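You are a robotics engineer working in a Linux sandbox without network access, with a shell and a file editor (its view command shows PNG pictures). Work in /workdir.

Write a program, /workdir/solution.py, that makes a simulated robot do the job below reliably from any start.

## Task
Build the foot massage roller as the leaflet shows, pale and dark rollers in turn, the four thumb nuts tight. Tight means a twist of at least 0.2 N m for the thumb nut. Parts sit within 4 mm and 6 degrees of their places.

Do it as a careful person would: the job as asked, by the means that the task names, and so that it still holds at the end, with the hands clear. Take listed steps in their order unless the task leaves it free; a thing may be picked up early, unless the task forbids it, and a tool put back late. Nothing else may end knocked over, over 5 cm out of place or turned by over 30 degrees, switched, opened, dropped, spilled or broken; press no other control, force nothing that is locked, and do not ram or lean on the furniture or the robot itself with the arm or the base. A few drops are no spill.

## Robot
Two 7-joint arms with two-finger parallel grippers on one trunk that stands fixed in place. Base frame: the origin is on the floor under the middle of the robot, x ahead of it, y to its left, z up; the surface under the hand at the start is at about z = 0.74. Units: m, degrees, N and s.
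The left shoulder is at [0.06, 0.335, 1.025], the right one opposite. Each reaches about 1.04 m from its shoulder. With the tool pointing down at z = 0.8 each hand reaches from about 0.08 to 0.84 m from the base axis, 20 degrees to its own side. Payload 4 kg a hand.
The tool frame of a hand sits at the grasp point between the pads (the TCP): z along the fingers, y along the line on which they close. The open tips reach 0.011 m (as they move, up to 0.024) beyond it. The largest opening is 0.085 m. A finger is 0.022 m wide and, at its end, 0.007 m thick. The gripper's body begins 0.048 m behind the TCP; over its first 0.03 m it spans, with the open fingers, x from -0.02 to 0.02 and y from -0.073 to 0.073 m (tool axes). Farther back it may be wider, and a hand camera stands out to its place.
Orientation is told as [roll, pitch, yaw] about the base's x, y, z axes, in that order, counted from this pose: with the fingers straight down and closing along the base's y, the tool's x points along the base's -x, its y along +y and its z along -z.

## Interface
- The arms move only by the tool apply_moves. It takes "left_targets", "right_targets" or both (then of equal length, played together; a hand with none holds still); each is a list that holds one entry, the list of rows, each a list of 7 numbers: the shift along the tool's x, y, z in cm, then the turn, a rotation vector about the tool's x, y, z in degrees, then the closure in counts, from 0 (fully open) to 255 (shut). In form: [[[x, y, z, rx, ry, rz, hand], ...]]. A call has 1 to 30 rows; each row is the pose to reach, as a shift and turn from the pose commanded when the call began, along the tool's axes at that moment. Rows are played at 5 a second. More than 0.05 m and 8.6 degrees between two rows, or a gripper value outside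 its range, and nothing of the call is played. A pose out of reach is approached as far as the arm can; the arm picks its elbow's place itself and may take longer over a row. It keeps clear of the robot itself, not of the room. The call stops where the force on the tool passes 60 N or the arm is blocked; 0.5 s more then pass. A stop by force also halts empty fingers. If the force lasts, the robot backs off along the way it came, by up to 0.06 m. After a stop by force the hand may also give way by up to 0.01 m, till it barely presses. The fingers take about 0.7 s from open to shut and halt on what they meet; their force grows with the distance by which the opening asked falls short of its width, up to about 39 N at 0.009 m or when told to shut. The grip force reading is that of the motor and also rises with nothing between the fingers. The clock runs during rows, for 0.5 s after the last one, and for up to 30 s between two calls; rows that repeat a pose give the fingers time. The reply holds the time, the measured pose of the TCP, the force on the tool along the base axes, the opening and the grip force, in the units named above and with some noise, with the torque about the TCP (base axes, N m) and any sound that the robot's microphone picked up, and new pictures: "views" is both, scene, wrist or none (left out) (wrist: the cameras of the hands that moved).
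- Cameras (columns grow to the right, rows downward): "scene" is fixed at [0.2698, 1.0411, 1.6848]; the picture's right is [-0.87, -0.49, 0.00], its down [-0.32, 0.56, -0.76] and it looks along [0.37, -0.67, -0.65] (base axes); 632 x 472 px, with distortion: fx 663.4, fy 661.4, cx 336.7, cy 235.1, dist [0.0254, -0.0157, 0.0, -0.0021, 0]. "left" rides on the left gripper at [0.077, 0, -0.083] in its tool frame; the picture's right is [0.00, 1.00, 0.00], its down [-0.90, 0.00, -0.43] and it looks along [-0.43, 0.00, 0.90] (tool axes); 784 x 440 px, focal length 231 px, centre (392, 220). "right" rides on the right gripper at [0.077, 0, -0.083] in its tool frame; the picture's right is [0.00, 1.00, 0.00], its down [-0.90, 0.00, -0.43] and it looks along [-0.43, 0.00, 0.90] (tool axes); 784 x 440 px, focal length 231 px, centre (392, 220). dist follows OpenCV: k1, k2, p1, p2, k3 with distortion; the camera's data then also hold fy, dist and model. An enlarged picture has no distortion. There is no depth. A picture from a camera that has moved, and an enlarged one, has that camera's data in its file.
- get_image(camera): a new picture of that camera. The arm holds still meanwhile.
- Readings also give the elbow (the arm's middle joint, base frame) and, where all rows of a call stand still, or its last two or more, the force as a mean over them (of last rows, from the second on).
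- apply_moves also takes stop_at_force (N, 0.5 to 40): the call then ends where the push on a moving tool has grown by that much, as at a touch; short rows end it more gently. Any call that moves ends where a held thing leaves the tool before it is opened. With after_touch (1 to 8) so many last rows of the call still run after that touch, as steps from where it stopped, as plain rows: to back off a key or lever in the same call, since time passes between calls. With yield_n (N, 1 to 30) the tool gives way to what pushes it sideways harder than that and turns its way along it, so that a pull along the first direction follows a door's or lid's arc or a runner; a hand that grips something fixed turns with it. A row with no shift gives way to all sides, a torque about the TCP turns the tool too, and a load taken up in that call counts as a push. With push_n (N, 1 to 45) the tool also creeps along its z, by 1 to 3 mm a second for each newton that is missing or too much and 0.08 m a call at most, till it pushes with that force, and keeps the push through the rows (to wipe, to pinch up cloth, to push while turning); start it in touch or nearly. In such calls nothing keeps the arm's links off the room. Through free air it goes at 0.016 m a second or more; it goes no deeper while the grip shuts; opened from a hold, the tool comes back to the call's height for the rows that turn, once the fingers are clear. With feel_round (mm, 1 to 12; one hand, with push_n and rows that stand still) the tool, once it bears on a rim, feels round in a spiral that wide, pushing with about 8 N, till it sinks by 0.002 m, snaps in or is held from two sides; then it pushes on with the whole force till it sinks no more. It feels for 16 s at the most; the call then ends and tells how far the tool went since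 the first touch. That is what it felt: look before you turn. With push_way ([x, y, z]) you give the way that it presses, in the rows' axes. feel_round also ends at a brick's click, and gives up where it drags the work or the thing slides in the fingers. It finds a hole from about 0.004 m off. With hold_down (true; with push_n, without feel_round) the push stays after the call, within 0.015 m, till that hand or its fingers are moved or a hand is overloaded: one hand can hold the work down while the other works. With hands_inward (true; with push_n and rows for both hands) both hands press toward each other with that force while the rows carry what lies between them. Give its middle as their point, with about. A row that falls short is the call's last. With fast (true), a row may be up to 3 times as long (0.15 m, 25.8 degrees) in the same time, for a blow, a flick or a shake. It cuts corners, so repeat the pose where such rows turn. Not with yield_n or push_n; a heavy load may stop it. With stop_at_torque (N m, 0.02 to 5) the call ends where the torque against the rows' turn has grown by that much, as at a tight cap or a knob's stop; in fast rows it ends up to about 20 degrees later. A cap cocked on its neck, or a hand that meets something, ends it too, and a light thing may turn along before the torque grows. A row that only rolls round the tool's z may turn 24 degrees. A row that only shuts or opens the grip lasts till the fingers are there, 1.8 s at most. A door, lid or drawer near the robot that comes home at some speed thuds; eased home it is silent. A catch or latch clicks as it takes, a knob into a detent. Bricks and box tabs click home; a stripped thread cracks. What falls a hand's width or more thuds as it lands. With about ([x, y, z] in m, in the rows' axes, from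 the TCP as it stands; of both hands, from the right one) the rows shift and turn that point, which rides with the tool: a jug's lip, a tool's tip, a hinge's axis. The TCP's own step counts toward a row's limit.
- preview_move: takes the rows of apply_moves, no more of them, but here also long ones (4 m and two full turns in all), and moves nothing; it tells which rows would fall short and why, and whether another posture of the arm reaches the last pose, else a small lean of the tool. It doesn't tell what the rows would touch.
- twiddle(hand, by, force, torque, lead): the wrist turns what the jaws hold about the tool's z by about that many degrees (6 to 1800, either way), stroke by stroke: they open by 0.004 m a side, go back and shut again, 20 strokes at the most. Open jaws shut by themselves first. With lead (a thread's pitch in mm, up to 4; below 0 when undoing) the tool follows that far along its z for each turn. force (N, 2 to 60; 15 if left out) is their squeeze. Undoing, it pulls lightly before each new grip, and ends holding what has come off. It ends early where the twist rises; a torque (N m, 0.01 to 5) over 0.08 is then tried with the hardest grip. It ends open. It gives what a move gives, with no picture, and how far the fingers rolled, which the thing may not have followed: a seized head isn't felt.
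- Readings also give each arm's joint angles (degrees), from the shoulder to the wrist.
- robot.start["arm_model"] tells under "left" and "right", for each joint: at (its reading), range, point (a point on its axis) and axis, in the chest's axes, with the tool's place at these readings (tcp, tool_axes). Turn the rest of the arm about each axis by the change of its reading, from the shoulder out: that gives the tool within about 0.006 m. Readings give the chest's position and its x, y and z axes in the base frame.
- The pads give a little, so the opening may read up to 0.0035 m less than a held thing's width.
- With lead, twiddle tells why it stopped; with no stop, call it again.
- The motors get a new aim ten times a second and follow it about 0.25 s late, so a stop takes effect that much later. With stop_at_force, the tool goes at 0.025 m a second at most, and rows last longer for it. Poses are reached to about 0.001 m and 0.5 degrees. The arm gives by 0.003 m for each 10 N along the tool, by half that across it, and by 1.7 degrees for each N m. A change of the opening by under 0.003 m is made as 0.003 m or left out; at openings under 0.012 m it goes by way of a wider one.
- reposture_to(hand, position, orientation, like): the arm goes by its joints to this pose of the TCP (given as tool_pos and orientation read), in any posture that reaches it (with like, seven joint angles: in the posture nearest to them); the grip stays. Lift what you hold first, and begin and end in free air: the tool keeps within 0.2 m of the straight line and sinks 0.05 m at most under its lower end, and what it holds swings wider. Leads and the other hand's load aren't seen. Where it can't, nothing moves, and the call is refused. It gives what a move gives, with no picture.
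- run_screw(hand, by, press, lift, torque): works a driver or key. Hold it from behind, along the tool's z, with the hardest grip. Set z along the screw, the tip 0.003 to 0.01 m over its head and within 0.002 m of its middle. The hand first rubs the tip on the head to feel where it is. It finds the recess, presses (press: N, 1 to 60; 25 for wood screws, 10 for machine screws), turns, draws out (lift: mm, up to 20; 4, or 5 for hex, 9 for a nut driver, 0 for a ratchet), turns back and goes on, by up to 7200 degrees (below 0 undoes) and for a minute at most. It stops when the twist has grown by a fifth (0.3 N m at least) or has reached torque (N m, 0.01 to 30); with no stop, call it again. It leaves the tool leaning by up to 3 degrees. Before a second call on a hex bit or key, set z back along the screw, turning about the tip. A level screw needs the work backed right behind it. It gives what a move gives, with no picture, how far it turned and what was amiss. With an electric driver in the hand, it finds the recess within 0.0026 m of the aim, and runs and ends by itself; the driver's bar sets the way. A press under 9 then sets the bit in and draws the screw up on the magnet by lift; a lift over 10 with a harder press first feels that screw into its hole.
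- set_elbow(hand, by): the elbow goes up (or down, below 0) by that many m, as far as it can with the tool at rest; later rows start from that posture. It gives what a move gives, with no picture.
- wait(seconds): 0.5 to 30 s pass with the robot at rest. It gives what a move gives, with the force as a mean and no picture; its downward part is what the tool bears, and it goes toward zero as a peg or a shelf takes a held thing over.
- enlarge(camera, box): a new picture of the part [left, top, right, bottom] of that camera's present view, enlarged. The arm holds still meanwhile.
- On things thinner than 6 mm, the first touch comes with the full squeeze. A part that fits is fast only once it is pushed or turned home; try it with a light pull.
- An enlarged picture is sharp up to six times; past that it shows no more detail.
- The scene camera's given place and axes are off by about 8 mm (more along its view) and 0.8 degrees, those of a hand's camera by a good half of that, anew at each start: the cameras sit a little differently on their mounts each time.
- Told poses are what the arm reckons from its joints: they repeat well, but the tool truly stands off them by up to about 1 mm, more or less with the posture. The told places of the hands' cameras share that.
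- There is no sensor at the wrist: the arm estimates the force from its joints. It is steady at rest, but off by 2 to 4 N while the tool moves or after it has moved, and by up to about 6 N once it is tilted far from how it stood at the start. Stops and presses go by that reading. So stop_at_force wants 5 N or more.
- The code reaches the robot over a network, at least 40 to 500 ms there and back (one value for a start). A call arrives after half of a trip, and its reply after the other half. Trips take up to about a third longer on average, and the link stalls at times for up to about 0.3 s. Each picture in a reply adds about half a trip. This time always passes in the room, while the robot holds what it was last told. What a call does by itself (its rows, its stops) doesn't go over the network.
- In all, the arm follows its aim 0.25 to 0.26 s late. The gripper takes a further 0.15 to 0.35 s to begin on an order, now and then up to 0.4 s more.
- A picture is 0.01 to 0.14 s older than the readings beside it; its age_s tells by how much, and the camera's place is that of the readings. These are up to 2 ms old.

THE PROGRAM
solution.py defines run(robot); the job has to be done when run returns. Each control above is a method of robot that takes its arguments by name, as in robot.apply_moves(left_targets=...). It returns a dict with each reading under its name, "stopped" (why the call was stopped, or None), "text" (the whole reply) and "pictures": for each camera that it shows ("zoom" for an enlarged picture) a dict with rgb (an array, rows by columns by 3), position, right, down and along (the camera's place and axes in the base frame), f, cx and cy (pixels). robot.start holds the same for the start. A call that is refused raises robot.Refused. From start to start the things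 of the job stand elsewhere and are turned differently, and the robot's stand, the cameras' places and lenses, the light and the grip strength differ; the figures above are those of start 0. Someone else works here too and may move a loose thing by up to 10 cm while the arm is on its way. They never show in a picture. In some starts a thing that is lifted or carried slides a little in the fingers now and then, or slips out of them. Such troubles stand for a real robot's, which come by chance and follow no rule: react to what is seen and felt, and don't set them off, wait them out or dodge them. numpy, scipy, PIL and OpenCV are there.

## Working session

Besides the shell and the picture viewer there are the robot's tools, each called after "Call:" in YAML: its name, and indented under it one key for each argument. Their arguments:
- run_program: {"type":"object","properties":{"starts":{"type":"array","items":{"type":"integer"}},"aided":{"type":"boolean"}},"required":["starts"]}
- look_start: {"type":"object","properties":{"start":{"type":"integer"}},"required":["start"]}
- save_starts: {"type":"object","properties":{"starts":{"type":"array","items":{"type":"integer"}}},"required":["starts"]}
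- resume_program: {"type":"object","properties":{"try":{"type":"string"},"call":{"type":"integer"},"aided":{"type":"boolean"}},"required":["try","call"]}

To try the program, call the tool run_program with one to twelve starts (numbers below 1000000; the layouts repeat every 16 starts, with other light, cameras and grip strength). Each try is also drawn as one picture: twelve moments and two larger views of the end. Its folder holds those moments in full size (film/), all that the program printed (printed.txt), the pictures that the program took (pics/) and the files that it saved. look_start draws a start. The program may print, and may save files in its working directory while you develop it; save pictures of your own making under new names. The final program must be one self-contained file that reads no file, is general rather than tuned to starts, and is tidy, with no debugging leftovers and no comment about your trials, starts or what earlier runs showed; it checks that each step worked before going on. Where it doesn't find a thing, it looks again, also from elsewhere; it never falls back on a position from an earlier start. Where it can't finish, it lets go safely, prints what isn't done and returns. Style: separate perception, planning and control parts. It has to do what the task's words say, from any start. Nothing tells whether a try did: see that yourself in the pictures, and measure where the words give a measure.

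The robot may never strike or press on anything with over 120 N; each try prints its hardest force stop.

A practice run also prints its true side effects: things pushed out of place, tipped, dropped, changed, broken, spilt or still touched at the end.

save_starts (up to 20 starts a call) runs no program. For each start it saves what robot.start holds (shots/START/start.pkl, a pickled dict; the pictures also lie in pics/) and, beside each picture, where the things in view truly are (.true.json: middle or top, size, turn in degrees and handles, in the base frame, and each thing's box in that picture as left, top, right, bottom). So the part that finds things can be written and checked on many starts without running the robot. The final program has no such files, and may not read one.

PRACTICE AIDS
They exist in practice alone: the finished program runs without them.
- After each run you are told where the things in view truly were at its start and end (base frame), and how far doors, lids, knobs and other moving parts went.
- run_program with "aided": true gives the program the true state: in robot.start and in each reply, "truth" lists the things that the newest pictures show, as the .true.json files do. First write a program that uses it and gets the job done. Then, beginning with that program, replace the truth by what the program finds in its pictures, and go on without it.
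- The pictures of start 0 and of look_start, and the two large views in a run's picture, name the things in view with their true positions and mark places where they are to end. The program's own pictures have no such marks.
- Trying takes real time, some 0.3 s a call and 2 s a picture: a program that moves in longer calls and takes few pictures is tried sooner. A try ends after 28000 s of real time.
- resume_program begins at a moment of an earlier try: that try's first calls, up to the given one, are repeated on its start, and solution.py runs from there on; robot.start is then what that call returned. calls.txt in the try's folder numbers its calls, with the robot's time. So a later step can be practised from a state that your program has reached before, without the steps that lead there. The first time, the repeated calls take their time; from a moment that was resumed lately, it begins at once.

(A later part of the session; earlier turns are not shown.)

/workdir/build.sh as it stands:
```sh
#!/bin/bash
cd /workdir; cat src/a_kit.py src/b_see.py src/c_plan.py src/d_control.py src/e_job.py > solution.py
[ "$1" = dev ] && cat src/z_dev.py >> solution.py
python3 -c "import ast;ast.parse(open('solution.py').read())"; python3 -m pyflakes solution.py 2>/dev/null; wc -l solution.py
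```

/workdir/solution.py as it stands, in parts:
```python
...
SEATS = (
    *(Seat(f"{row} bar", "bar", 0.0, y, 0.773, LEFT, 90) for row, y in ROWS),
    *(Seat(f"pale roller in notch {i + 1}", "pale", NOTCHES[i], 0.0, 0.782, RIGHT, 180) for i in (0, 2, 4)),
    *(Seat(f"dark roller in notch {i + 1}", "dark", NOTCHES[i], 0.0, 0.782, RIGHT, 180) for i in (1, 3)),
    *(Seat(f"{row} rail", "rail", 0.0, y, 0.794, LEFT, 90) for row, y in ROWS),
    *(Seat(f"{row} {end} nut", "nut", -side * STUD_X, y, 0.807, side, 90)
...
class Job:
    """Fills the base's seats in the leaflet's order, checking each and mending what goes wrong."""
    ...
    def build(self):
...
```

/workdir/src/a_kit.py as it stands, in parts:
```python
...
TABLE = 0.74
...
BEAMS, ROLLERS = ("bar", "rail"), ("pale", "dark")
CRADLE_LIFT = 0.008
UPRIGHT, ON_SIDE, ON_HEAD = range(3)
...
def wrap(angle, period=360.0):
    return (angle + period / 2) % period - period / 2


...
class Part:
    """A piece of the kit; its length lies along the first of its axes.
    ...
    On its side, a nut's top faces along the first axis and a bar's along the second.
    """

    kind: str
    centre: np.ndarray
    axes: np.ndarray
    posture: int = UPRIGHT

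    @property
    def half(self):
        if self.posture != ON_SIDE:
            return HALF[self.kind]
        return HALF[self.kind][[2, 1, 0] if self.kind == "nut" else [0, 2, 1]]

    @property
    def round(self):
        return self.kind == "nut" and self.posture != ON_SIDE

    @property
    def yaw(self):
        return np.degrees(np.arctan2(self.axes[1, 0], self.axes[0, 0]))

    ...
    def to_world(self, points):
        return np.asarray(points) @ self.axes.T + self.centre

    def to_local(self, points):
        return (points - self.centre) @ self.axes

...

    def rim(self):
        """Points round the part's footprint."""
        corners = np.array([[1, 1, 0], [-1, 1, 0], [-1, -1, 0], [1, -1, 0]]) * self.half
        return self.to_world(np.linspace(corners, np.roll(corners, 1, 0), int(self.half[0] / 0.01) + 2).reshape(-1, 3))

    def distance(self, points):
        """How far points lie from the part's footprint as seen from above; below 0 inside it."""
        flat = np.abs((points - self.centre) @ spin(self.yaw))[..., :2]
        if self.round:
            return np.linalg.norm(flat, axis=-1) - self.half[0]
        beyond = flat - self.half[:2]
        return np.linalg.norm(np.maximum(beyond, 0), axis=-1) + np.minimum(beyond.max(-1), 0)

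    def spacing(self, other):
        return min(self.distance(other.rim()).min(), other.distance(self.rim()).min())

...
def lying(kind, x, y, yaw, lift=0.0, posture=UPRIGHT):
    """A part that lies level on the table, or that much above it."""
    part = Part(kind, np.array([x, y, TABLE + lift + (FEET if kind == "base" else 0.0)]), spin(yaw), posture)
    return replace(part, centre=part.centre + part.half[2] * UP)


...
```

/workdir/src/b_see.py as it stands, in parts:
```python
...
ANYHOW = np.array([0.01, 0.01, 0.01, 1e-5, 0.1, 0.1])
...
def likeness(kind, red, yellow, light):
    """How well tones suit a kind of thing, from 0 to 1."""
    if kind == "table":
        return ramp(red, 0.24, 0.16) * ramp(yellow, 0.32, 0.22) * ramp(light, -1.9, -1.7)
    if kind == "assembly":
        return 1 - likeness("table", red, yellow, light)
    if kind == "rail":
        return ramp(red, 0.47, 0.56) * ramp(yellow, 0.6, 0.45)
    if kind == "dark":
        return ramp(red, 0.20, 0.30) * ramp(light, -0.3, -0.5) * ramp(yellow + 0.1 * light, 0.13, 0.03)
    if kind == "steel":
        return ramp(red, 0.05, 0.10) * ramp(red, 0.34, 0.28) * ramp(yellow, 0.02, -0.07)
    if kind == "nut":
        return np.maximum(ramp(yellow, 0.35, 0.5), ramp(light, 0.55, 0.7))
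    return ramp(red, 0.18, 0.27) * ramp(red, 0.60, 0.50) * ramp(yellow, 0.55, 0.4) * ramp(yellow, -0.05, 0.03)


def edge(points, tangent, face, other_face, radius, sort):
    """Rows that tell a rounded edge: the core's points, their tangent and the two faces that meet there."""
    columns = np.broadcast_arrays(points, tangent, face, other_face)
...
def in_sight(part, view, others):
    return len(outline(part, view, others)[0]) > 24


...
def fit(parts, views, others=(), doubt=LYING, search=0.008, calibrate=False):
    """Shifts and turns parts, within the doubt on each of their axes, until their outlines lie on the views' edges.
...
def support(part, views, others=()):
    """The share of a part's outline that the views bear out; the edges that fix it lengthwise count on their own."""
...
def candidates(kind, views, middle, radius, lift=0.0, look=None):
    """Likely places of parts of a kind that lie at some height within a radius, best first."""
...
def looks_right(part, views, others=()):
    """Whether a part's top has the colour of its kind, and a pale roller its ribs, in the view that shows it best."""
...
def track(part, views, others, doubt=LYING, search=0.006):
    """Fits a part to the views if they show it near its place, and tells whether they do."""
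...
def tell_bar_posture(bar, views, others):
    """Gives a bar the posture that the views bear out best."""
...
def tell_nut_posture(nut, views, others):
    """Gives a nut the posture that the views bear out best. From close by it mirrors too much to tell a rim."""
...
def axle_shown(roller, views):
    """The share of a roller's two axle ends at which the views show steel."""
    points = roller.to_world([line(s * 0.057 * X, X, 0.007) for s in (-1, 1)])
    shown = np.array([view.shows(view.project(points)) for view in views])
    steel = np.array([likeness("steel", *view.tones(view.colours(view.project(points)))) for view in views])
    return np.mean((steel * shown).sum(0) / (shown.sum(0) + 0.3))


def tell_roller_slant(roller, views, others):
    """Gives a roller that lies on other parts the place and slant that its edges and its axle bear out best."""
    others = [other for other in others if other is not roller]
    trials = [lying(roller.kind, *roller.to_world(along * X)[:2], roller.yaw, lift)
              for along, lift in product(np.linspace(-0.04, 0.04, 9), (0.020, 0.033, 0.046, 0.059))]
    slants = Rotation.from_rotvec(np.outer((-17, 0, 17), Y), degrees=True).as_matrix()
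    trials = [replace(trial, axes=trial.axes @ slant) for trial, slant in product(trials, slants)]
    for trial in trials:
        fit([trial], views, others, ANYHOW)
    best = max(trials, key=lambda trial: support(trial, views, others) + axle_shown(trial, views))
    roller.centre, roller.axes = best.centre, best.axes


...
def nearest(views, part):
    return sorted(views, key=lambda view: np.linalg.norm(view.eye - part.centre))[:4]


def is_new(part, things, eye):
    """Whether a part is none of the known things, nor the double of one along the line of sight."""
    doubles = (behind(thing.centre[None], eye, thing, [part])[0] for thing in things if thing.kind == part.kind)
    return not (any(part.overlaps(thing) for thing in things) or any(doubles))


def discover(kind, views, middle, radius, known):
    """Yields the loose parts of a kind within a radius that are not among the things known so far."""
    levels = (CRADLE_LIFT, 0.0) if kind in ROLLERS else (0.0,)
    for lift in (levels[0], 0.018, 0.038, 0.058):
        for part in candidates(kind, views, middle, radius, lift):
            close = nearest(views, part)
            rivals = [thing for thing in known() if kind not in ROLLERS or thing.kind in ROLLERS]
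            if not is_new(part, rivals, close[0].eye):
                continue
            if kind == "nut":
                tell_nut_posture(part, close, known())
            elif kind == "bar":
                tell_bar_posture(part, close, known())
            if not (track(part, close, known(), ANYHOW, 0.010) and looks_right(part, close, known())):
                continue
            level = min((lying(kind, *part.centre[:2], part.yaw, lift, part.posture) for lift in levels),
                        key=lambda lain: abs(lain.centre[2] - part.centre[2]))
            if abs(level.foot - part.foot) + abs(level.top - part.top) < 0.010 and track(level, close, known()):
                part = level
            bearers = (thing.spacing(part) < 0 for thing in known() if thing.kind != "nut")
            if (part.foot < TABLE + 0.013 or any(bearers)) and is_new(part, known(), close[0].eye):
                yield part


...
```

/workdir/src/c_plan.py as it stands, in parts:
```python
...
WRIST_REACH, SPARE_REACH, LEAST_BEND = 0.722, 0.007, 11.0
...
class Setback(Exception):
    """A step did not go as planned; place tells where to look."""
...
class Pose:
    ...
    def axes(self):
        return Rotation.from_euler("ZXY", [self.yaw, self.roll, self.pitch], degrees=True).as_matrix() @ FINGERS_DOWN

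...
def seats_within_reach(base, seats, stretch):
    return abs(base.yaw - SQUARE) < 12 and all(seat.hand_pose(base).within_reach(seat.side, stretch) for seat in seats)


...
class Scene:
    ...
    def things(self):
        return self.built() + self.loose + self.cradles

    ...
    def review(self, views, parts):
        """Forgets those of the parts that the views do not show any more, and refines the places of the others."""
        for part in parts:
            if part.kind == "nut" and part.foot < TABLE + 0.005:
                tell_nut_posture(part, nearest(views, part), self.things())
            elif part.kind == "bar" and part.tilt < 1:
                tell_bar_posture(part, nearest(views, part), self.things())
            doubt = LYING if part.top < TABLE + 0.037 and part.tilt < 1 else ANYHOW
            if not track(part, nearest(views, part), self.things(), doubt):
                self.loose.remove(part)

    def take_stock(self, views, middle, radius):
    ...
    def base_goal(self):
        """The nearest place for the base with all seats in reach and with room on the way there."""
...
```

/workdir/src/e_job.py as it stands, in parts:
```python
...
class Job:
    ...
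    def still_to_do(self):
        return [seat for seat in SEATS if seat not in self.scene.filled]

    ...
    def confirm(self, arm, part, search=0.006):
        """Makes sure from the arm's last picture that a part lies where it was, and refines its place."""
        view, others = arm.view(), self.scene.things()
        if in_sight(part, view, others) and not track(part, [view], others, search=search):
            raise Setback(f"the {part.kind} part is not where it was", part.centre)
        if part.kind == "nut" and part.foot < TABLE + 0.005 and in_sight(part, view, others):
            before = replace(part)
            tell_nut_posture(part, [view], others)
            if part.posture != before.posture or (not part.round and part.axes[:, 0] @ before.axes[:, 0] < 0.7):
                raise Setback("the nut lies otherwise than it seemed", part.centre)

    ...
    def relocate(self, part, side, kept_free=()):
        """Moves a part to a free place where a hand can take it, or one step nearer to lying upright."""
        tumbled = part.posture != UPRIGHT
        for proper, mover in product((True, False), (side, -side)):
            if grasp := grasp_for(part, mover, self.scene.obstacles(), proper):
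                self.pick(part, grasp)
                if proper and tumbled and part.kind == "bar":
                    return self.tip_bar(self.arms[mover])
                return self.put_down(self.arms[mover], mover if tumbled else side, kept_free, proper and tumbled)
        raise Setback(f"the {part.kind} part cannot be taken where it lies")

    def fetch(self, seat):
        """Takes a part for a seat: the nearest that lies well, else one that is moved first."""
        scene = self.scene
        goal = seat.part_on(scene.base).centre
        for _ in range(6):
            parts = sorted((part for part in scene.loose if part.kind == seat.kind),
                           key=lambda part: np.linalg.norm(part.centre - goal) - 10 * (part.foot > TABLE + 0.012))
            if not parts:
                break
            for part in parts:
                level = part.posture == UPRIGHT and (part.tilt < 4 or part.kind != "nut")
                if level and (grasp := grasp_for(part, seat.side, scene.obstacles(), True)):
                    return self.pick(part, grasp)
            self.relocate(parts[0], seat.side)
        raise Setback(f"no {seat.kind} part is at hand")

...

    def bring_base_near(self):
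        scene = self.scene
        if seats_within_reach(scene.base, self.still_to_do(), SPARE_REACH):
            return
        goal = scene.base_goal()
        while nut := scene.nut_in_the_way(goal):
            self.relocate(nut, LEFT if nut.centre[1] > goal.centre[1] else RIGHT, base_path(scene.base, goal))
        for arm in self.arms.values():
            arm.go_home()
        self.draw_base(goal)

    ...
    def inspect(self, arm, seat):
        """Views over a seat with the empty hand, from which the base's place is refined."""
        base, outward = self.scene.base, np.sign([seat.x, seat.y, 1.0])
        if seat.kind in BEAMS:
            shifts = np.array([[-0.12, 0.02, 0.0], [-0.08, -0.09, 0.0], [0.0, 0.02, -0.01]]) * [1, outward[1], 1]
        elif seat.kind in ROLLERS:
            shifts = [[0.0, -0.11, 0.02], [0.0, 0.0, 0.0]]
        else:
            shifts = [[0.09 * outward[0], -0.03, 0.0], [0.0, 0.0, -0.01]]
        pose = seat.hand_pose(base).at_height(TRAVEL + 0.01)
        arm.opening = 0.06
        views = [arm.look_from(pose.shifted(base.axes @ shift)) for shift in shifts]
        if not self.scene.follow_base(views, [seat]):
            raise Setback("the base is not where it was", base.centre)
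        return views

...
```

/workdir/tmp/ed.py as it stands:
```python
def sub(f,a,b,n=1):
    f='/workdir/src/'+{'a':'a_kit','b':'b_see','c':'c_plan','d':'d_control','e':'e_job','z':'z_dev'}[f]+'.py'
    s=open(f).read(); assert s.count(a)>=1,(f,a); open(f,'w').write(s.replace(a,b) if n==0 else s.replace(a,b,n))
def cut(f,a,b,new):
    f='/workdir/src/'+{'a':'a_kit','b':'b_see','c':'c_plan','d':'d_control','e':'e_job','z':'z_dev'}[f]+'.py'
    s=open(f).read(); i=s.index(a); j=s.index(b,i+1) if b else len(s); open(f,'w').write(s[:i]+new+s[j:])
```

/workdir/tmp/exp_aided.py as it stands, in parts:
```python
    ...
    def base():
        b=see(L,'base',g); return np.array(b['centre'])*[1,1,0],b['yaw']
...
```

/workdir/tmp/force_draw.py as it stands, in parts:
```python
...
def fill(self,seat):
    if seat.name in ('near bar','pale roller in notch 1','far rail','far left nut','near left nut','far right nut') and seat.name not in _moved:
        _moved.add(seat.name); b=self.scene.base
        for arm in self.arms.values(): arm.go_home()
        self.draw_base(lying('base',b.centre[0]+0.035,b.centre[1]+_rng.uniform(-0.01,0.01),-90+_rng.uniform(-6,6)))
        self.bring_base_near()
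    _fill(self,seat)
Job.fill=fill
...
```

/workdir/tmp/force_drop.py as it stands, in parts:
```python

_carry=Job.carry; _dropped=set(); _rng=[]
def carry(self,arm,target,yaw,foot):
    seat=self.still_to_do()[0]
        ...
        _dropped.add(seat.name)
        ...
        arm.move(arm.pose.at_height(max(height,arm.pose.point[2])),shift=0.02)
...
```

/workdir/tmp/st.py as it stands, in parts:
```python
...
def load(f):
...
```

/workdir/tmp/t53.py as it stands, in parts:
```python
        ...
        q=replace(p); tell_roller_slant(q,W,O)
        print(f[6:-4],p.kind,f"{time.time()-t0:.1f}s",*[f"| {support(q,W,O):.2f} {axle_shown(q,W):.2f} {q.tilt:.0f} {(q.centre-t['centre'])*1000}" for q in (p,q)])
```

```bash
cd /workdir/tmp; python3 - <<'E'
from ed import *
sub('a','''    def rim(self):''','''    @property
    def lies_flat(self):
        """Whether the part lies level on the table or on the rollers' rest."""
        return self.tilt < 4 and self.foot < TABLE + CRADLE_LIFT + 0.004

    def rim(self):''')
sub('b','(0.020, 0.033, 0.046, 0.059))]','(0.005, 0.020, 0.033, 0.046, 0.059))]')
sub('b','''        fit([trial], views, others, ANYHOW)
    best = max(trials, key=lambda trial: support(trial, views, others) + axle_shown''','''        fit([trial], views, others, ANYHOW, 0.006)
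    best = max(trials, key=lambda trial: support(trial, views, others) + axle_shown''')
sub('b','''def discover(kind,''','''def lies_on_others(part, things):
    return any(thing.spacing(part) < 0 for thing in things if thing.kind not in ("nut", "cradle"))


def discover(kind,''')
sub('b','''            if kind == "nut":
                tell_nut_posture(part, close, known())
            elif kind == "bar":
                tell_bar_posture(part, close, known())
            if not (track(part, close, known(), ANYHOW, 0.010) and looks_right(part, close, known())):
                continue
''','''            askew = kind in ROLLERS and lies_on_others(part, known())
            if tell := tell_roller_slant if askew else {"nut": tell_nut_posture, "bar": tell_bar_posture}.get(kind):
                tell(part, close, known())
            if not (track(part, close, known(), ANYHOW, 0.002 if askew else 0.010)
                    and looks_right(part, close, known()) and (not askew or axle_shown(part, close) > 0.3)):
                continue
''')
sub('c','''                tell_bar_posture(part, nearest(views, part), self.things())
            doubt''','''                tell_bar_posture(part, nearest(views, part), self.things())
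            elif part.kind in ROLLERS and not part.lies_flat:
                self.loose.remove(part)
                continue
            doubt''')
sub('e','''        if in_sight(part, view, others) and not track(part, [view], others, search=search):''','''        if in_sight(part, view, others) and not track(part, [view], others, search=search) and part.lies_flat:''')
sub('e','''                level = part.posture == UPRIGHT and (part.tilt < 4 or part.kind != "nut")
                if level and (grasp''','''                lies_well = part.posture == UPRIGHT and (part.lies_flat or part.kind in BEAMS)
                if lies_well and (grasp''')
sub('e','''        raise Setback(f"the {part.kind} part cannot be taken where it lies")''','''        if part.kind != "nut" and part.lies_flat and self.scene.base.spacing(part) < 0.015:
            self.move_base()
        raise Setback(f"the {part.kind} part cannot be taken where it lies")''')
sub('e','''    def bring_base_near(self):
        scene = self.scene
        if seats_within_reach(scene.base, self.still_to_do(), SPARE_REACH):
            return
        goal = scene.base_goal()
''','''    def move_base(self):
        """Clears the way, and draws the base to where all seats are in reach and there is room round it."""
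        scene = self.scene
        goal = scene.base_goal()
''')
sub('e','''                self.bring_base_near()
''','''                if not seats_within_reach(self.scene.base, self.still_to_do(), SPARE_REACH):
                    self.move_base()
''')
sub('e','shifts = [[0.0, -0.11, 0.02], [0.0, 0.0, 0.0]]','shifts = [[0.0, -0.11, 0.02], [0.08, -0.06, 0.01], [0.0, 0.0, 0.0]]')
E
time python3 t51.py 04 | grep -E "pale|dark"
```

```text
042_start203_225 ['pale'] 7s pale[660.2 -29.  788.6] yaw -25 tilt 21 sup 0.65 err[-0.8  0.   1.6]  
042_start203_234 ['pale'] 10s pale[660.3 -29.5 787.5] yaw -25 tilt 21 sup 0.57 err[-0.7 -0.5  0.5]  
042_start203_244 ['pale'] 9s pale[660.8 -28.6 788.7] yaw -25 tilt 22 sup 0.66 err[-0.2  0.4  1.7]  
042_start203_254 ['pale'] 12s | LEFT [('pale', [0.661, -0.029, 0.787])]
042_start203_284 ['pale'] 9s pale[660.3 -29.4 787.6] yaw -25 tilt 21 sup 0.51 err[-0.7 -0.4  0.6]  
042_start203_294 ['pale'] 10s pale[660.2 -28.4 790.2] yaw -26 tilt 20 sup 0.58 err[-0.8  0.6  3.2]  
043_start202_142 ['pale'] 14s pale[663.1  70.6 781.4] yaw 38 tilt 11 sup 0.70 err[1.1 0.6 0.4]  
043_start202_180 ['pale'] 7s pale[672.8 -52.1 804.6] yaw 2 tilt 17 sup 0.40 err[-7.2  4.9 14.6]  
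043_start202_191 ['pale'] 7s pale[680.7 -55.9 789.7] yaw 1 tilt 24 sup 0.63 err[ 0.7  1.1 -0.3]  
043_start202_230 ['pale'] 1s pale[ 720.5 -164.4  762. ] yaw -11 tilt 0 sup 0.67 err[0.5 1.6 2. ]  
043_start202_264 ['dark'] 19s dark[681.  -27.2 809.1] yaw -19 tilt 4 sup 0.58 err[-5.   5.8 18.1]  
043_start204_162 ['pale'] 7s pale[660.5 135.3 792.4] yaw -14 tilt 2 sup 0.65 err[-0.5  0.3  0.4]  
043_start204_203 ['pale'] 7s pale[656.8   8.2 790.8] yaw -3 tilt 4 sup 0.66 err[-1.2  0.2 -1.2]  
043_start204_243 ['pale'] 7s pale[651.7 -69.4 783.4] yaw -1 tilt 1 sup 0.60 err[-7.3  0.6  1.4]  
043_start204_261 ['dark'] 6s dark[659.4 -18.8 785.7] yaw -1 tilt 3 sup 0.77 err[0.4 1.2 3.7]  
043_start204_301 ['dark'] 6s dark[658.4 -12.9 793.5] yaw -2 tilt 1 sup 0.72 err[0.4 0.1 1.5]  
043_start207_156 ['pale'] 7s pale[648.1 152.3 786.1] yaw 1 tilt 1 sup 0.70 err[-2.9  1.3  4.1]  
043_start207_201 ['pale'] 14s pale[644.7 -40.4 799.1] yaw 11 tilt 5 sup 0.63 err[0.7 1.6 2.1]  
043_start207_268 ['pale', 'nut'] 1s pale[ 646.8 -150.2  767.7] yaw 22 tilt 6 sup 0.69 err[-0.2  0.8  1.7] | LEFT [('nut', [0.691, -0.139, 0.747])]
043_start207_338 ['dark', 'nut'] 12s dark[653.7  10.2 784.7] yaw 1 tilt 1 sup 0.55 err[ -2.3  -5.8 -13.3] | LEFT [('nut', [0.69, -0.139, 0.747])]
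043_start208_161 ['pale'] 7s pale[644.1 141.1 790.4] yaw 8 tilt 5 sup 0.54 err[-5.9 -0.9 -1.6]  
043_start209_182 ['pale'] 8s pale[649.5  90.5 791.3] yaw 14 tilt 2 sup 0.56 err[-0.5  1.5 -0.7]  
043_start209_222 ['pale'] 8s pale[651.8  70.7 792.4] yaw -1 tilt 1 sup 0.57 err[-0.2 -0.3  0.4]  
043_start209_263 ['pale'] 7s pale[663.2 -99.3 754. ] yaw -0 tilt 0 sup 0.88 err[-0.8 -1.3 -1. ]  
043_start211_149 ['pale'] 7s pale[652.7 159.9 783.3] yaw -0 tilt 2 sup 0.57 err[ 3.7 -0.1  1.3]  
043_start211_205 ['pale'] 7s pale[644.6 158.5 782.5] yaw 1 tilt 1 sup 0.59 err[-7.4 -0.5  0.5]  
043_start211_249 ['pale'] 1s pale[ 673.8 -109.1  754. ] yaw -0 tilt 0 sup 0.69 err[-0.2 -0.1 -1. ]  
real	3m46.548s
user	3m48.287s
sys	0m1.576s
```

```bash
cd /workdir/tmp; cat > t56.py <<'E'
from st import *
import st,time
# first candidates near the truth, for all four lifts
out={}
for f in sorted(glob.glob('stock/04*')):
    s,V,m,r,T=load(f)
    for k,t in [x for x in T if x[0] in ROLLERS][:1]:
        if s.base.distance(np.array(t['centre']))>0: continue
        C=[]
        for lift in (CRADLE_LIFT,0.018,0.038,0.058):
            C+=[dict(vars(p)) for p in candidates(k,V,m,r,lift) if np.linalg.norm((p.centre-t['centre'])[:2])<0.05 and is_new(p,[x for x in s.things() if x.kind in ROLLERS],nearest(V,p)[0].eye)][:1]
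        out[f]=(C,t); print(f[6:-4],k,*[f"{(c['centre']-t['centre'])*1000} {wrap(Part(**c).yaw-t['yaw']+90,180):.0f}" for c in C])
pickle.dump(out,open('cands.pkl','wb'))
E
time python3 t56.py
```

```text
042_start203_225 pale [-40.7  15.5 -25. ] -68 [ -0.   2. -15.] -74 [ 24.  -10.3   5. ] -74
042_start203_234 pale [ -0.   -1.9 -25. ] -74 [ 21.8  -9.  -15. ] -80 [ 40.8 -18.2   5. ] -80
042_start203_244 pale [-42.   21.8 -25. ] -74 [-42.   14.6 -15. ] -68 [-0.2  1.5  5. ] -74 [ 35.  -19.1  25. ] -74
042_start203_254 pale
042_start203_284 pale [ -0.   -1.9 -25. ] -77 [ 22.5 -10.3 -15. ] -77 [ 40.8 -18.2   5. ] -83
042_start203_294 pale [-42.   21.8 -25. ] -77 [-42.   14.6 -15. ] -71 [-4.3  3.3  5. ] -77 [ 34.4 -20.5  25. ] -77
043_start202_142 pale [ 1.6  0.4 -9. ] 0 [ 1.7  0.3 11. ] -6 [39.3 27.7 31. ] -6
043_start202_180 pale [-47.6   1.  -28. ] 0 [-10.1   1.  -18. ] 0 [19.9  1.   2. ] 0 [46.9  1.  22. ] 0
043_start202_191 pale [  4.2   0.2 -28. ] 0 [ 25.2   0.2 -18. ] 0 [1.2 0.2 2. ] 0
043_start202_264 dark [ -8.1  -7.  -29. ] -14 [  0.7  -5.7 -19. ] -14 [3.8 3.8 1. ] -14 [-3.3 14.5 21. ] -14
043_start204_162 pale [-36.1  16.4 -30. ] -4 [ 38.1  -7.7 -20. ] -4 [0.9 0.5 0. ] 2 [34.7 -6.7 20. ] 2
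043_start204_203 pale [-38.1  -4.  -30. ] 4 [-38.1  -1.  -20. ] 4 [0.9 0.5 0. ] 4 [-33.6   3.5  20. ] 4
043_start204_243 pale [-47.3  -0.1 -20. ] 0 [ -2.3  -4.6 -10. ] 0 [24.7 -0.1 10. ] 0
043_start204_261 dark [  0.4  -1.8 -20. ] 0 [ -1.6   0.2 -10. ] 0 [-1.6  4.2 10. ] 0
043_start204_301 dark [ -0.9   1.6 -30. ] -5 [  0.7   2.4 -20. ] 1 [1.1 1.4 0. ] -5 [-7.3 -1.6 20. ] 1
043_start207_156 pale [-47.2   1.1 -20. ] -1 [ -3.7   4.1 -10. ] -1 [23.3  1.1 10. ] -1 [-26.2   2.6  30. ] -1
043_start207_201 pale [-10.1  -0.5  -5. ] 3 [-32.4  -3.7  15. ] 3
043_start207_268 pale
043_start207_338 dark [ -6.1 -11.8 -36. ] -7 [ -2.1  -5.8 -26. ] -7 [-0.   2.5 -6. ] -1 [-0.5  6.4 14. ] -1
043_start208_161 pale [-46.2  -2.8 -30. ] -3 [ 40.    9.2 -20. ] -3 [1.6 0.7 0. ] -3 [-32.7  -2.9  20. ] -3
043_start209_182 pale [ 39.   17.8 -20. ] 4 [ 1.3 -0.6  0. ] -2 [40.1  4.5 20. ] -2
043_start209_222 pale [-38.2  -0.1 -20. ] 1 [ 0.8 -0.1  0. ] 1 [-33.7  -0.1  20. ] 1
043_start211_149 pale [-38.4   0.  -20. ] -1 [ 30.6   3.  -10. ] -1 [27.6  0.  10. ] -1
043_start211_205 pale [-47.6   0.4 -20. ] 0 [ -4.1   3.4 -10. ] 0 [30.4  0.4 10. ] 0 [-17.6   1.9  30. ] 0
043_start211_249 pale
real	2m1.610s
user	2m5.110s
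sys	0m3.229s
```

```bash
cd /workdir/tmp; cat > t57.py <<'E'
from st import *
import time
def slant(roller,views,others,search):
    starts=[p for lift in np.arange(0.0,0.061,0.004) for p in candidates(roller.kind,views,roller.centre[:2],0.05,lift) if abs(roller.to_local(p.centre)[1])<0.02]
    S=Rotation.from_rotvec(np.outer((-24,-12,0,12,24),Y),degrees=True).as_matrix()
    trials=[replace(t,axes=t.axes@s) for t,s in product(starts,S)]
    for t in trials: fit([t],views,others,ANYHOW,search)
    return max(trials,key=lambda t:support(t,views,others)+axle_shown(t,views))
for f,(C,t) in pickle.load(open('cands.pkl','rb')).items():
    if not C: continue
    s,V,m,r,T=load(f); p=Part(**C[0]); W=nearest(V,p); O=s.things(); t0=time.time()
    Q=[slant(p,W,O,x) for x in (0.005,0.008)]
    print(f[6:-4],p.kind,f"{time.time()-t0:.1f}s",*[f"| {support(q,W,O):.2f} {axle_shown(q,W):.2f} {q.tilt:.0f} {(q.centre-t['centre'])*1000}" for q in Q])
E
time python3 t57.py
```

```text
Traceback (most recent call last):
  File "/workdir/tmp/t57.py", line 12, in <module>
    Q=[slant(p,W,O,x) for x in (0.005,0.008)]
       ~~~~~^^^^^^^^^
  File "/workdir/tmp/t57.py", line 4, in slant
    starts=[p for lift in np.arange(0.0,0.061,0.004) for p in candidates(roller.kind,views,roller.centre[:2],0.05,lift) if abs(roller.to_local(p.centre)[1])<0.02]
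                                                              ~~~~~~~~~~^^^^^^^^^^^^^^^^^^^^^^^^^^^^^^^^^^^^^^^^^^^^^^^
  File "<string>", line 473, in candidates
  File "<string>", line 219, in floor_plan
TypeError: 'numpy.float64' object is not iterable

real	0m0.464s
user	0m0.579s
sys	0m0.062s
```

```bash
cd /workdir/tmp; sed -i 's/roller.centre\[:2\],0.05,lift/roller.centre[:2],np.full(2,0.055),lift/' t57.py; time python3 t57.py
```

```text
042_start203_225 pale 11.9s | 0.68 0.70 19 [-0.5  0.1  1.1] | 0.68 0.71 21 [-0.7 -0.   1.9]
042_start203_234 pale 11.2s | 0.42 0.22 2 [ -1.7  -1.9 -14.7] | 0.49 0.20 0 [ -1.4  -2.1 -14.2]
042_start203_244 pale 13.5s | 0.67 0.70 21 [0.1 0.4 1. ] | 0.67 0.71 20 [0.3 0.3 0.6]
042_start203_284 pale 11.1s | 0.48 0.59 19 [ 0.4  1.1 -0.8] | 0.53 0.60 21 [-1.1 -0.1  0.3]
042_start203_294 pale 13.6s | 0.66 0.68 22 [-0.5  0.4  1.7] | 0.67 0.72 21 [-0.2  0.2  1.4]
043_start202_142 pale 13.9s | 0.71 0.75 10 [1.2 0.5 0.5] | 0.71 0.75 10 [1.3 0.5 0.5]
043_start202_180 pale 12.3s | 0.67 0.58 22 [2.2 1.  0.4] | 0.67 0.59 22 [2.  0.9 0.8]
043_start202_191 pale 12.0s | 0.62 0.56 25 [0.5 0.9 0.5] | 0.63 0.55 25 [0.6 1.  0.8]
043_start202_264 dark 7.8s | 0.75 0.44 25 [1.  1.3 0.7] | 0.70 0.65 24 [ 1.   0.4 -0.5]
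043_start204_162 pale 13.1s | 0.65 0.81 2 [-0.6 -0.1  0.2] | 0.64 0.82 1 [-0.7 -0.  -0.1]
043_start204_203 pale 13.6s | 0.67 0.86 6 [-1.2  1.7 -1.5] | 0.63 0.86 6 [-1.1  1.5 -1.7]
043_start204_243 pale 13.1s | 0.60 0.92 2 [0.2 0.3 2.7] | 0.68 0.80 4 [-0.9  0.4 -0.7]
043_start204_261 dark 8.4s | 0.68 0.88 3 [0.1 1.9 4.9] | 0.72 0.88 1 [0.4 1.2 3.6]
043_start204_301 dark 9.3s | 0.75 0.87 1 [0.4 0.2 2.1] | 0.74 0.87 1 [0.4 0.1 2. ]
043_start207_156 pale 12.8s | 0.64 0.81 5 [-1.7  0.5 -1. ] | 0.65 0.81 5 [-1.6  0.5 -1. ]
043_start207_201 pale 10.9s | 0.63 0.91 2 [0.8 1.6 2.6] | 0.63 0.86 4 [0.7 1.6 2.1]
043_start207_338 dark 9.0s | 0.73 0.91 7 [0.4 2.1 0.5] | 0.71 0.91 6 [0.3 1.9 0.8]
043_start208_161 pale 12.9s | 0.69 0.88 0 [ 0.8 -0.1  0.8] | 0.70 0.88 1 [ 0.8 -0.   0.8]
043_start209_182 pale 12.2s | 0.54 0.88 1 [ 0.   0.1 -0.1] | 0.54 0.88 1 [0.1 0.1 0. ]
043_start209_222 pale 12.3s | 0.60 0.85 1 [-0.1  0.1  0.9] | 0.59 0.86 1 [-0.1  0.1  0.9]
043_start211_149 pale 12.8s | 0.64 0.67 2 [-1.6 -0.4 -0.1] | 0.64 0.71 2 [-1.7 -0.3  0. ]
043_start211_205 pale 13.7s | 0.56 0.72 2 [0.2 0.2 3.3] | 0.67 0.62 3 [-1.4 -0.3 -1.2]
real	4m22.934s
user	4m21.367s
sys	0m0.099s
```

```bash
cd /workdir/tmp; python3 - <<'E'
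from ed import *
cut('b','''    trials = [lying(roller.kind, *roller.to_world(along''','''    best = max(trials, key=lambda trial: support(trial, views, others) + axle_shown''','''    guesses = [guess for lift in np.linspace(0.0, 0.06, 16)
               for guess in candidates(roller.kind, views, roller.centre[:2], np.full(2, 0.055), lift)
               if abs(roller.to_local(guess.centre)[1]) < 0.02]
    slants = Rotation.from_rotvec(np.outer((-24, -12, 0, 12, 24), Y), degrees=True).as_matrix()
    trials = [replace(roller)] + [replace(guess, axes=guess.axes @ slant) for guess, slant in product(guesses, slants)]
    for trial in trials:
        fit([trial], views, others, ANYHOW)
''')
sub('b','''            if tell := tell_roller_slant if askew else {"nut": tell_nut_posture, "bar": tell_bar_posture}.get(kind):
                tell(part, close, known())
            if not (track(part, close, known(), ANYHOW, 0.002 if askew else 0.010)
                    and looks_right(part, close, known()) and (not askew or axle_shown(part, close) > 0.3)):
                continue
''','''            if kind == "nut":
                tell_nut_posture(part, close, known())
            elif kind == "bar":
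                tell_bar_posture(part, close, known())
            elif askew:
                tell_roller_slant(part, close, known())
            if not (track(part, close, known(), ANYHOW, 0.004 if askew else 0.010)
                    and looks_right(part, close, known()) and (not askew or axle_shown(part, close) > 0.3)):
                continue
''')
sub('c','''                self.loose.remove(part)
                continue
''','''                tell_roller_slant(part, nearest(views, part), self.things())
''')
E
time python3 t51.py 04 | grep -E "pale|dark"; sed -n '/^def discover/,/^def bare/p' ../src/b_see.py;  sed -n '/def review/,/def take_stock/p' ../src/c_plan.py
```

```text
042_start203_225 ['pale'] 7s pale[660.2 -28.9 788.7] yaw -25 tilt 21 sup 0.66 err[-0.8  0.1  1.7]  
042_start203_234 ['pale'] 19s pale[660.7 -29.5 787.3] yaw -24 tilt 20 sup 0.63 err[-0.3 -0.5  0.3]  
042_start203_244 ['pale'] 10s pale[661.  -28.6 788.3] yaw -25 tilt 22 sup 0.66 err[0.  0.4 1.3]  
042_start203_254 ['pale'] 14s | LEFT [('pale', [0.661, -0.029, 0.787])]
042_start203_284 ['pale'] 9s pale[659.8 -29.3 787.4] yaw -25 tilt 21 sup 0.55 err[-1.2 -0.3  0.4]  
042_start203_294 ['pale'] 10s pale[660.8 -28.8 788.3] yaw -24 tilt 21 sup 0.66 err[-0.2  0.2  1.3]  
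043_start202_142 ['pale'] 7s pale[663.   70.8 781.1] yaw 38 tilt 11 sup 0.73 err[1.  0.8 0.1]  
043_start202_180 ['pale'] 8s pale[682.  -55.7 790.6] yaw -0 tilt 23 sup 0.64 err[2.  1.3 0.6]  
043_start202_191 ['pale'] 7s pale[680.7 -55.9 789.8] yaw 1 tilt 24 sup 0.63 err[ 0.7  1.1 -0.2]  
043_start202_230 ['pale'] 1s pale[ 720.5 -164.4  762. ] yaw -11 tilt 0 sup 0.67 err[0.5 1.6 2. ]  
043_start202_264 ['dark'] 4s dark[686.6 -32.5 791.4] yaw -6 tilt 26 sup 0.77 err[0.6 0.5 0.4]  
043_start204_162 ['pale'] 7s pale[660.4 134.9 792.2] yaw -14 tilt 2 sup 0.66 err[-0.6 -0.1  0.2]  
043_start204_203 ['pale'] 8s pale[656.9   9.1 790.7] yaw -4 tilt 4 sup 0.62 err[-1.1  1.1 -1.3]  
043_start204_243 ['pale'] 7s pale[658.1 -69.4 781.2] yaw 0 tilt 3 sup 0.69 err[-0.9  0.6 -0.8]  
043_start204_261 ['dark'] 5s dark[659.4 -18.8 785.7] yaw -1 tilt 2 sup 0.76 err[0.4 1.2 3.7]  
043_start204_301 ['dark'] 5s dark[658.4 -13.1 793.8] yaw -2 tilt 2 sup 0.72 err[ 0.4 -0.1  1.8]  
043_start207_156 ['pale'] 7s pale[649.5 151.3 780.7] yaw 1 tilt 3 sup 0.67 err[-1.5  0.3 -1.3]  
043_start207_201 ['pale'] 7s pale[644.7 -40.4 799.1] yaw 11 tilt 4 sup 0.62 err[0.7 1.6 2.1]  
043_start207_268 ['pale', 'nut'] 1s pale[ 646.8 -150.2  767.7] yaw 22 tilt 6 sup 0.69 err[-0.2  0.8  1.7] | LEFT [('nut', [0.691, -0.139, 0.747])]
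043_start207_338 ['dark', 'nut'] 5s dark[656.4  17.5 799. ] yaw 7 tilt 6 sup 0.73 err[0.4 1.5 1. ] | LEFT [('nut', [0.69, -0.139, 0.747])]
043_start208_161 ['pale'] 7s pale[650.7 141.9 792.7] yaw 9 tilt 0 sup 0.68 err[ 0.7 -0.1  0.7]  
043_start209_182 ['pale'] 7s pale[649.9  89.3 791.5] yaw 13 tilt 2 sup 0.51 err[-0.1  0.3 -0.5]  
043_start209_222 ['pale'] 7s pale[651.9  71.1 793. ] yaw -1 tilt 1 sup 0.61 err[-0.1  0.1  1. ]  
043_start209_263 ['pale'] 5s pale[663.2 -99.3 754. ] yaw -0 tilt 0 sup 0.88 err[-0.8 -1.3 -1. ]  
043_start211_149 ['pale'] 7s pale[647.2 159.8 782.4] yaw 1 tilt 4 sup 0.65 err[-1.8 -0.2  0.4]  
043_start211_205 ['pale'] 7s pale[650.6 158.6 780.7] yaw 0 tilt 3 sup 0.66 err[-1.4 -0.4 -1.3]  
043_start211_249 ['pale'] 1s pale[ 673.8 -109.1  754. ] yaw -0 tilt 0 sup 0.69 err[-0.2 -0.1 -1. ]  
def discover(kind, views, middle, radius, known):
    """Yields the loose parts of a kind within a radius that are not among the things known so far."""
    levels = (CRADLE_LIFT, 0.0) if kind in ROLLERS else (0.0,)
    for lift in (levels[0], 0.018, 0.038, 0.058):
        for part in candidates(kind, views, middle, radius, lift):
            close = nearest(views, part)
            rivals = [thing for thing in known() if kind not in ROLLERS or thing.kind in ROLLERS]
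            if not is_new(part, rivals, close[0].eye):
                continue
            askew = kind in ROLLERS and lies_on_others(part, known())
            if kind == "nut":
                tell_nut_posture(part, close, known())
            elif kind == "bar":
                tell_bar_posture(part, close, known())
            elif askew:
                tell_roller_slant(part, close, known())
            if not (track(part, close, known(), ANYHOW, 0.004 if askew else 0.010)
                    and looks_right(part, close, known()) and (not askew or axle_shown(part, close) > 0.3)):
                continue
            level = min((lying(kind, *part.centre[:2], part.yaw, lift, part.posture) for lift in levels),
                        key=lambda lain: abs(lain.centre[2] - part.centre[2]))
            if abs(level.foot - part.foot) + abs(level.top - part.top) < 0.010 and track(level, close, known()):
                part = level
            bearers = (thing.spacing(part) < 0 for thing in known() if thing.kind != "nut")
            if (part.foot < TABLE + 0.013 or any(bearers)) and is_new(part, known(), close[0].eye):
                yield part


def bare_table(views, grid):
    def review(self, views, parts):
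        """Forgets those of the parts that the views do not show any more, and refines the places of the others."""
        for part in parts:
            if part.kind == "nut" and part.foot < TABLE + 0.005:
                tell_nut_posture(part, nearest(views, part), self.things())
            elif part.kind == "bar" and part.tilt < 1:
                tell_bar_posture(part, nearest(views, part), self.things())
            elif part.kind in ROLLERS and not part.lies_flat:
                tell_roller_slant(part, nearest(views, part), self.things())
            doubt = LYING if part.top < TABLE + 0.037 and part.tilt < 1 else ANYHOW
            if not track(part, nearest(views, part), self.things(), doubt):
                self.loose.remove(part)

    def take_stock(self, views, middle, radius):
real	3m19.775s
user	3m20.504s
sys	0m1.883s
```

```bash
cd /workdir; cat > tmp/mk_drop.sh <<'E'
#!/bin/bash
cd /workdir; ./build.sh dev; cat tmp/force_drop.py >> solution.py
cat >> solution.py <<'F'
DROP={'pale':(0,0.24),'dark':(0,0.24),'rail':(0,0.3)}
Job.still_to_do=lambda self:[s for s in SEATS[:9] if s not in self.scene.filled]
F
E
chmod +x tmp/mk_drop.sh; tmp/mk_drop.sh
```

```text
1795 solution.py
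```

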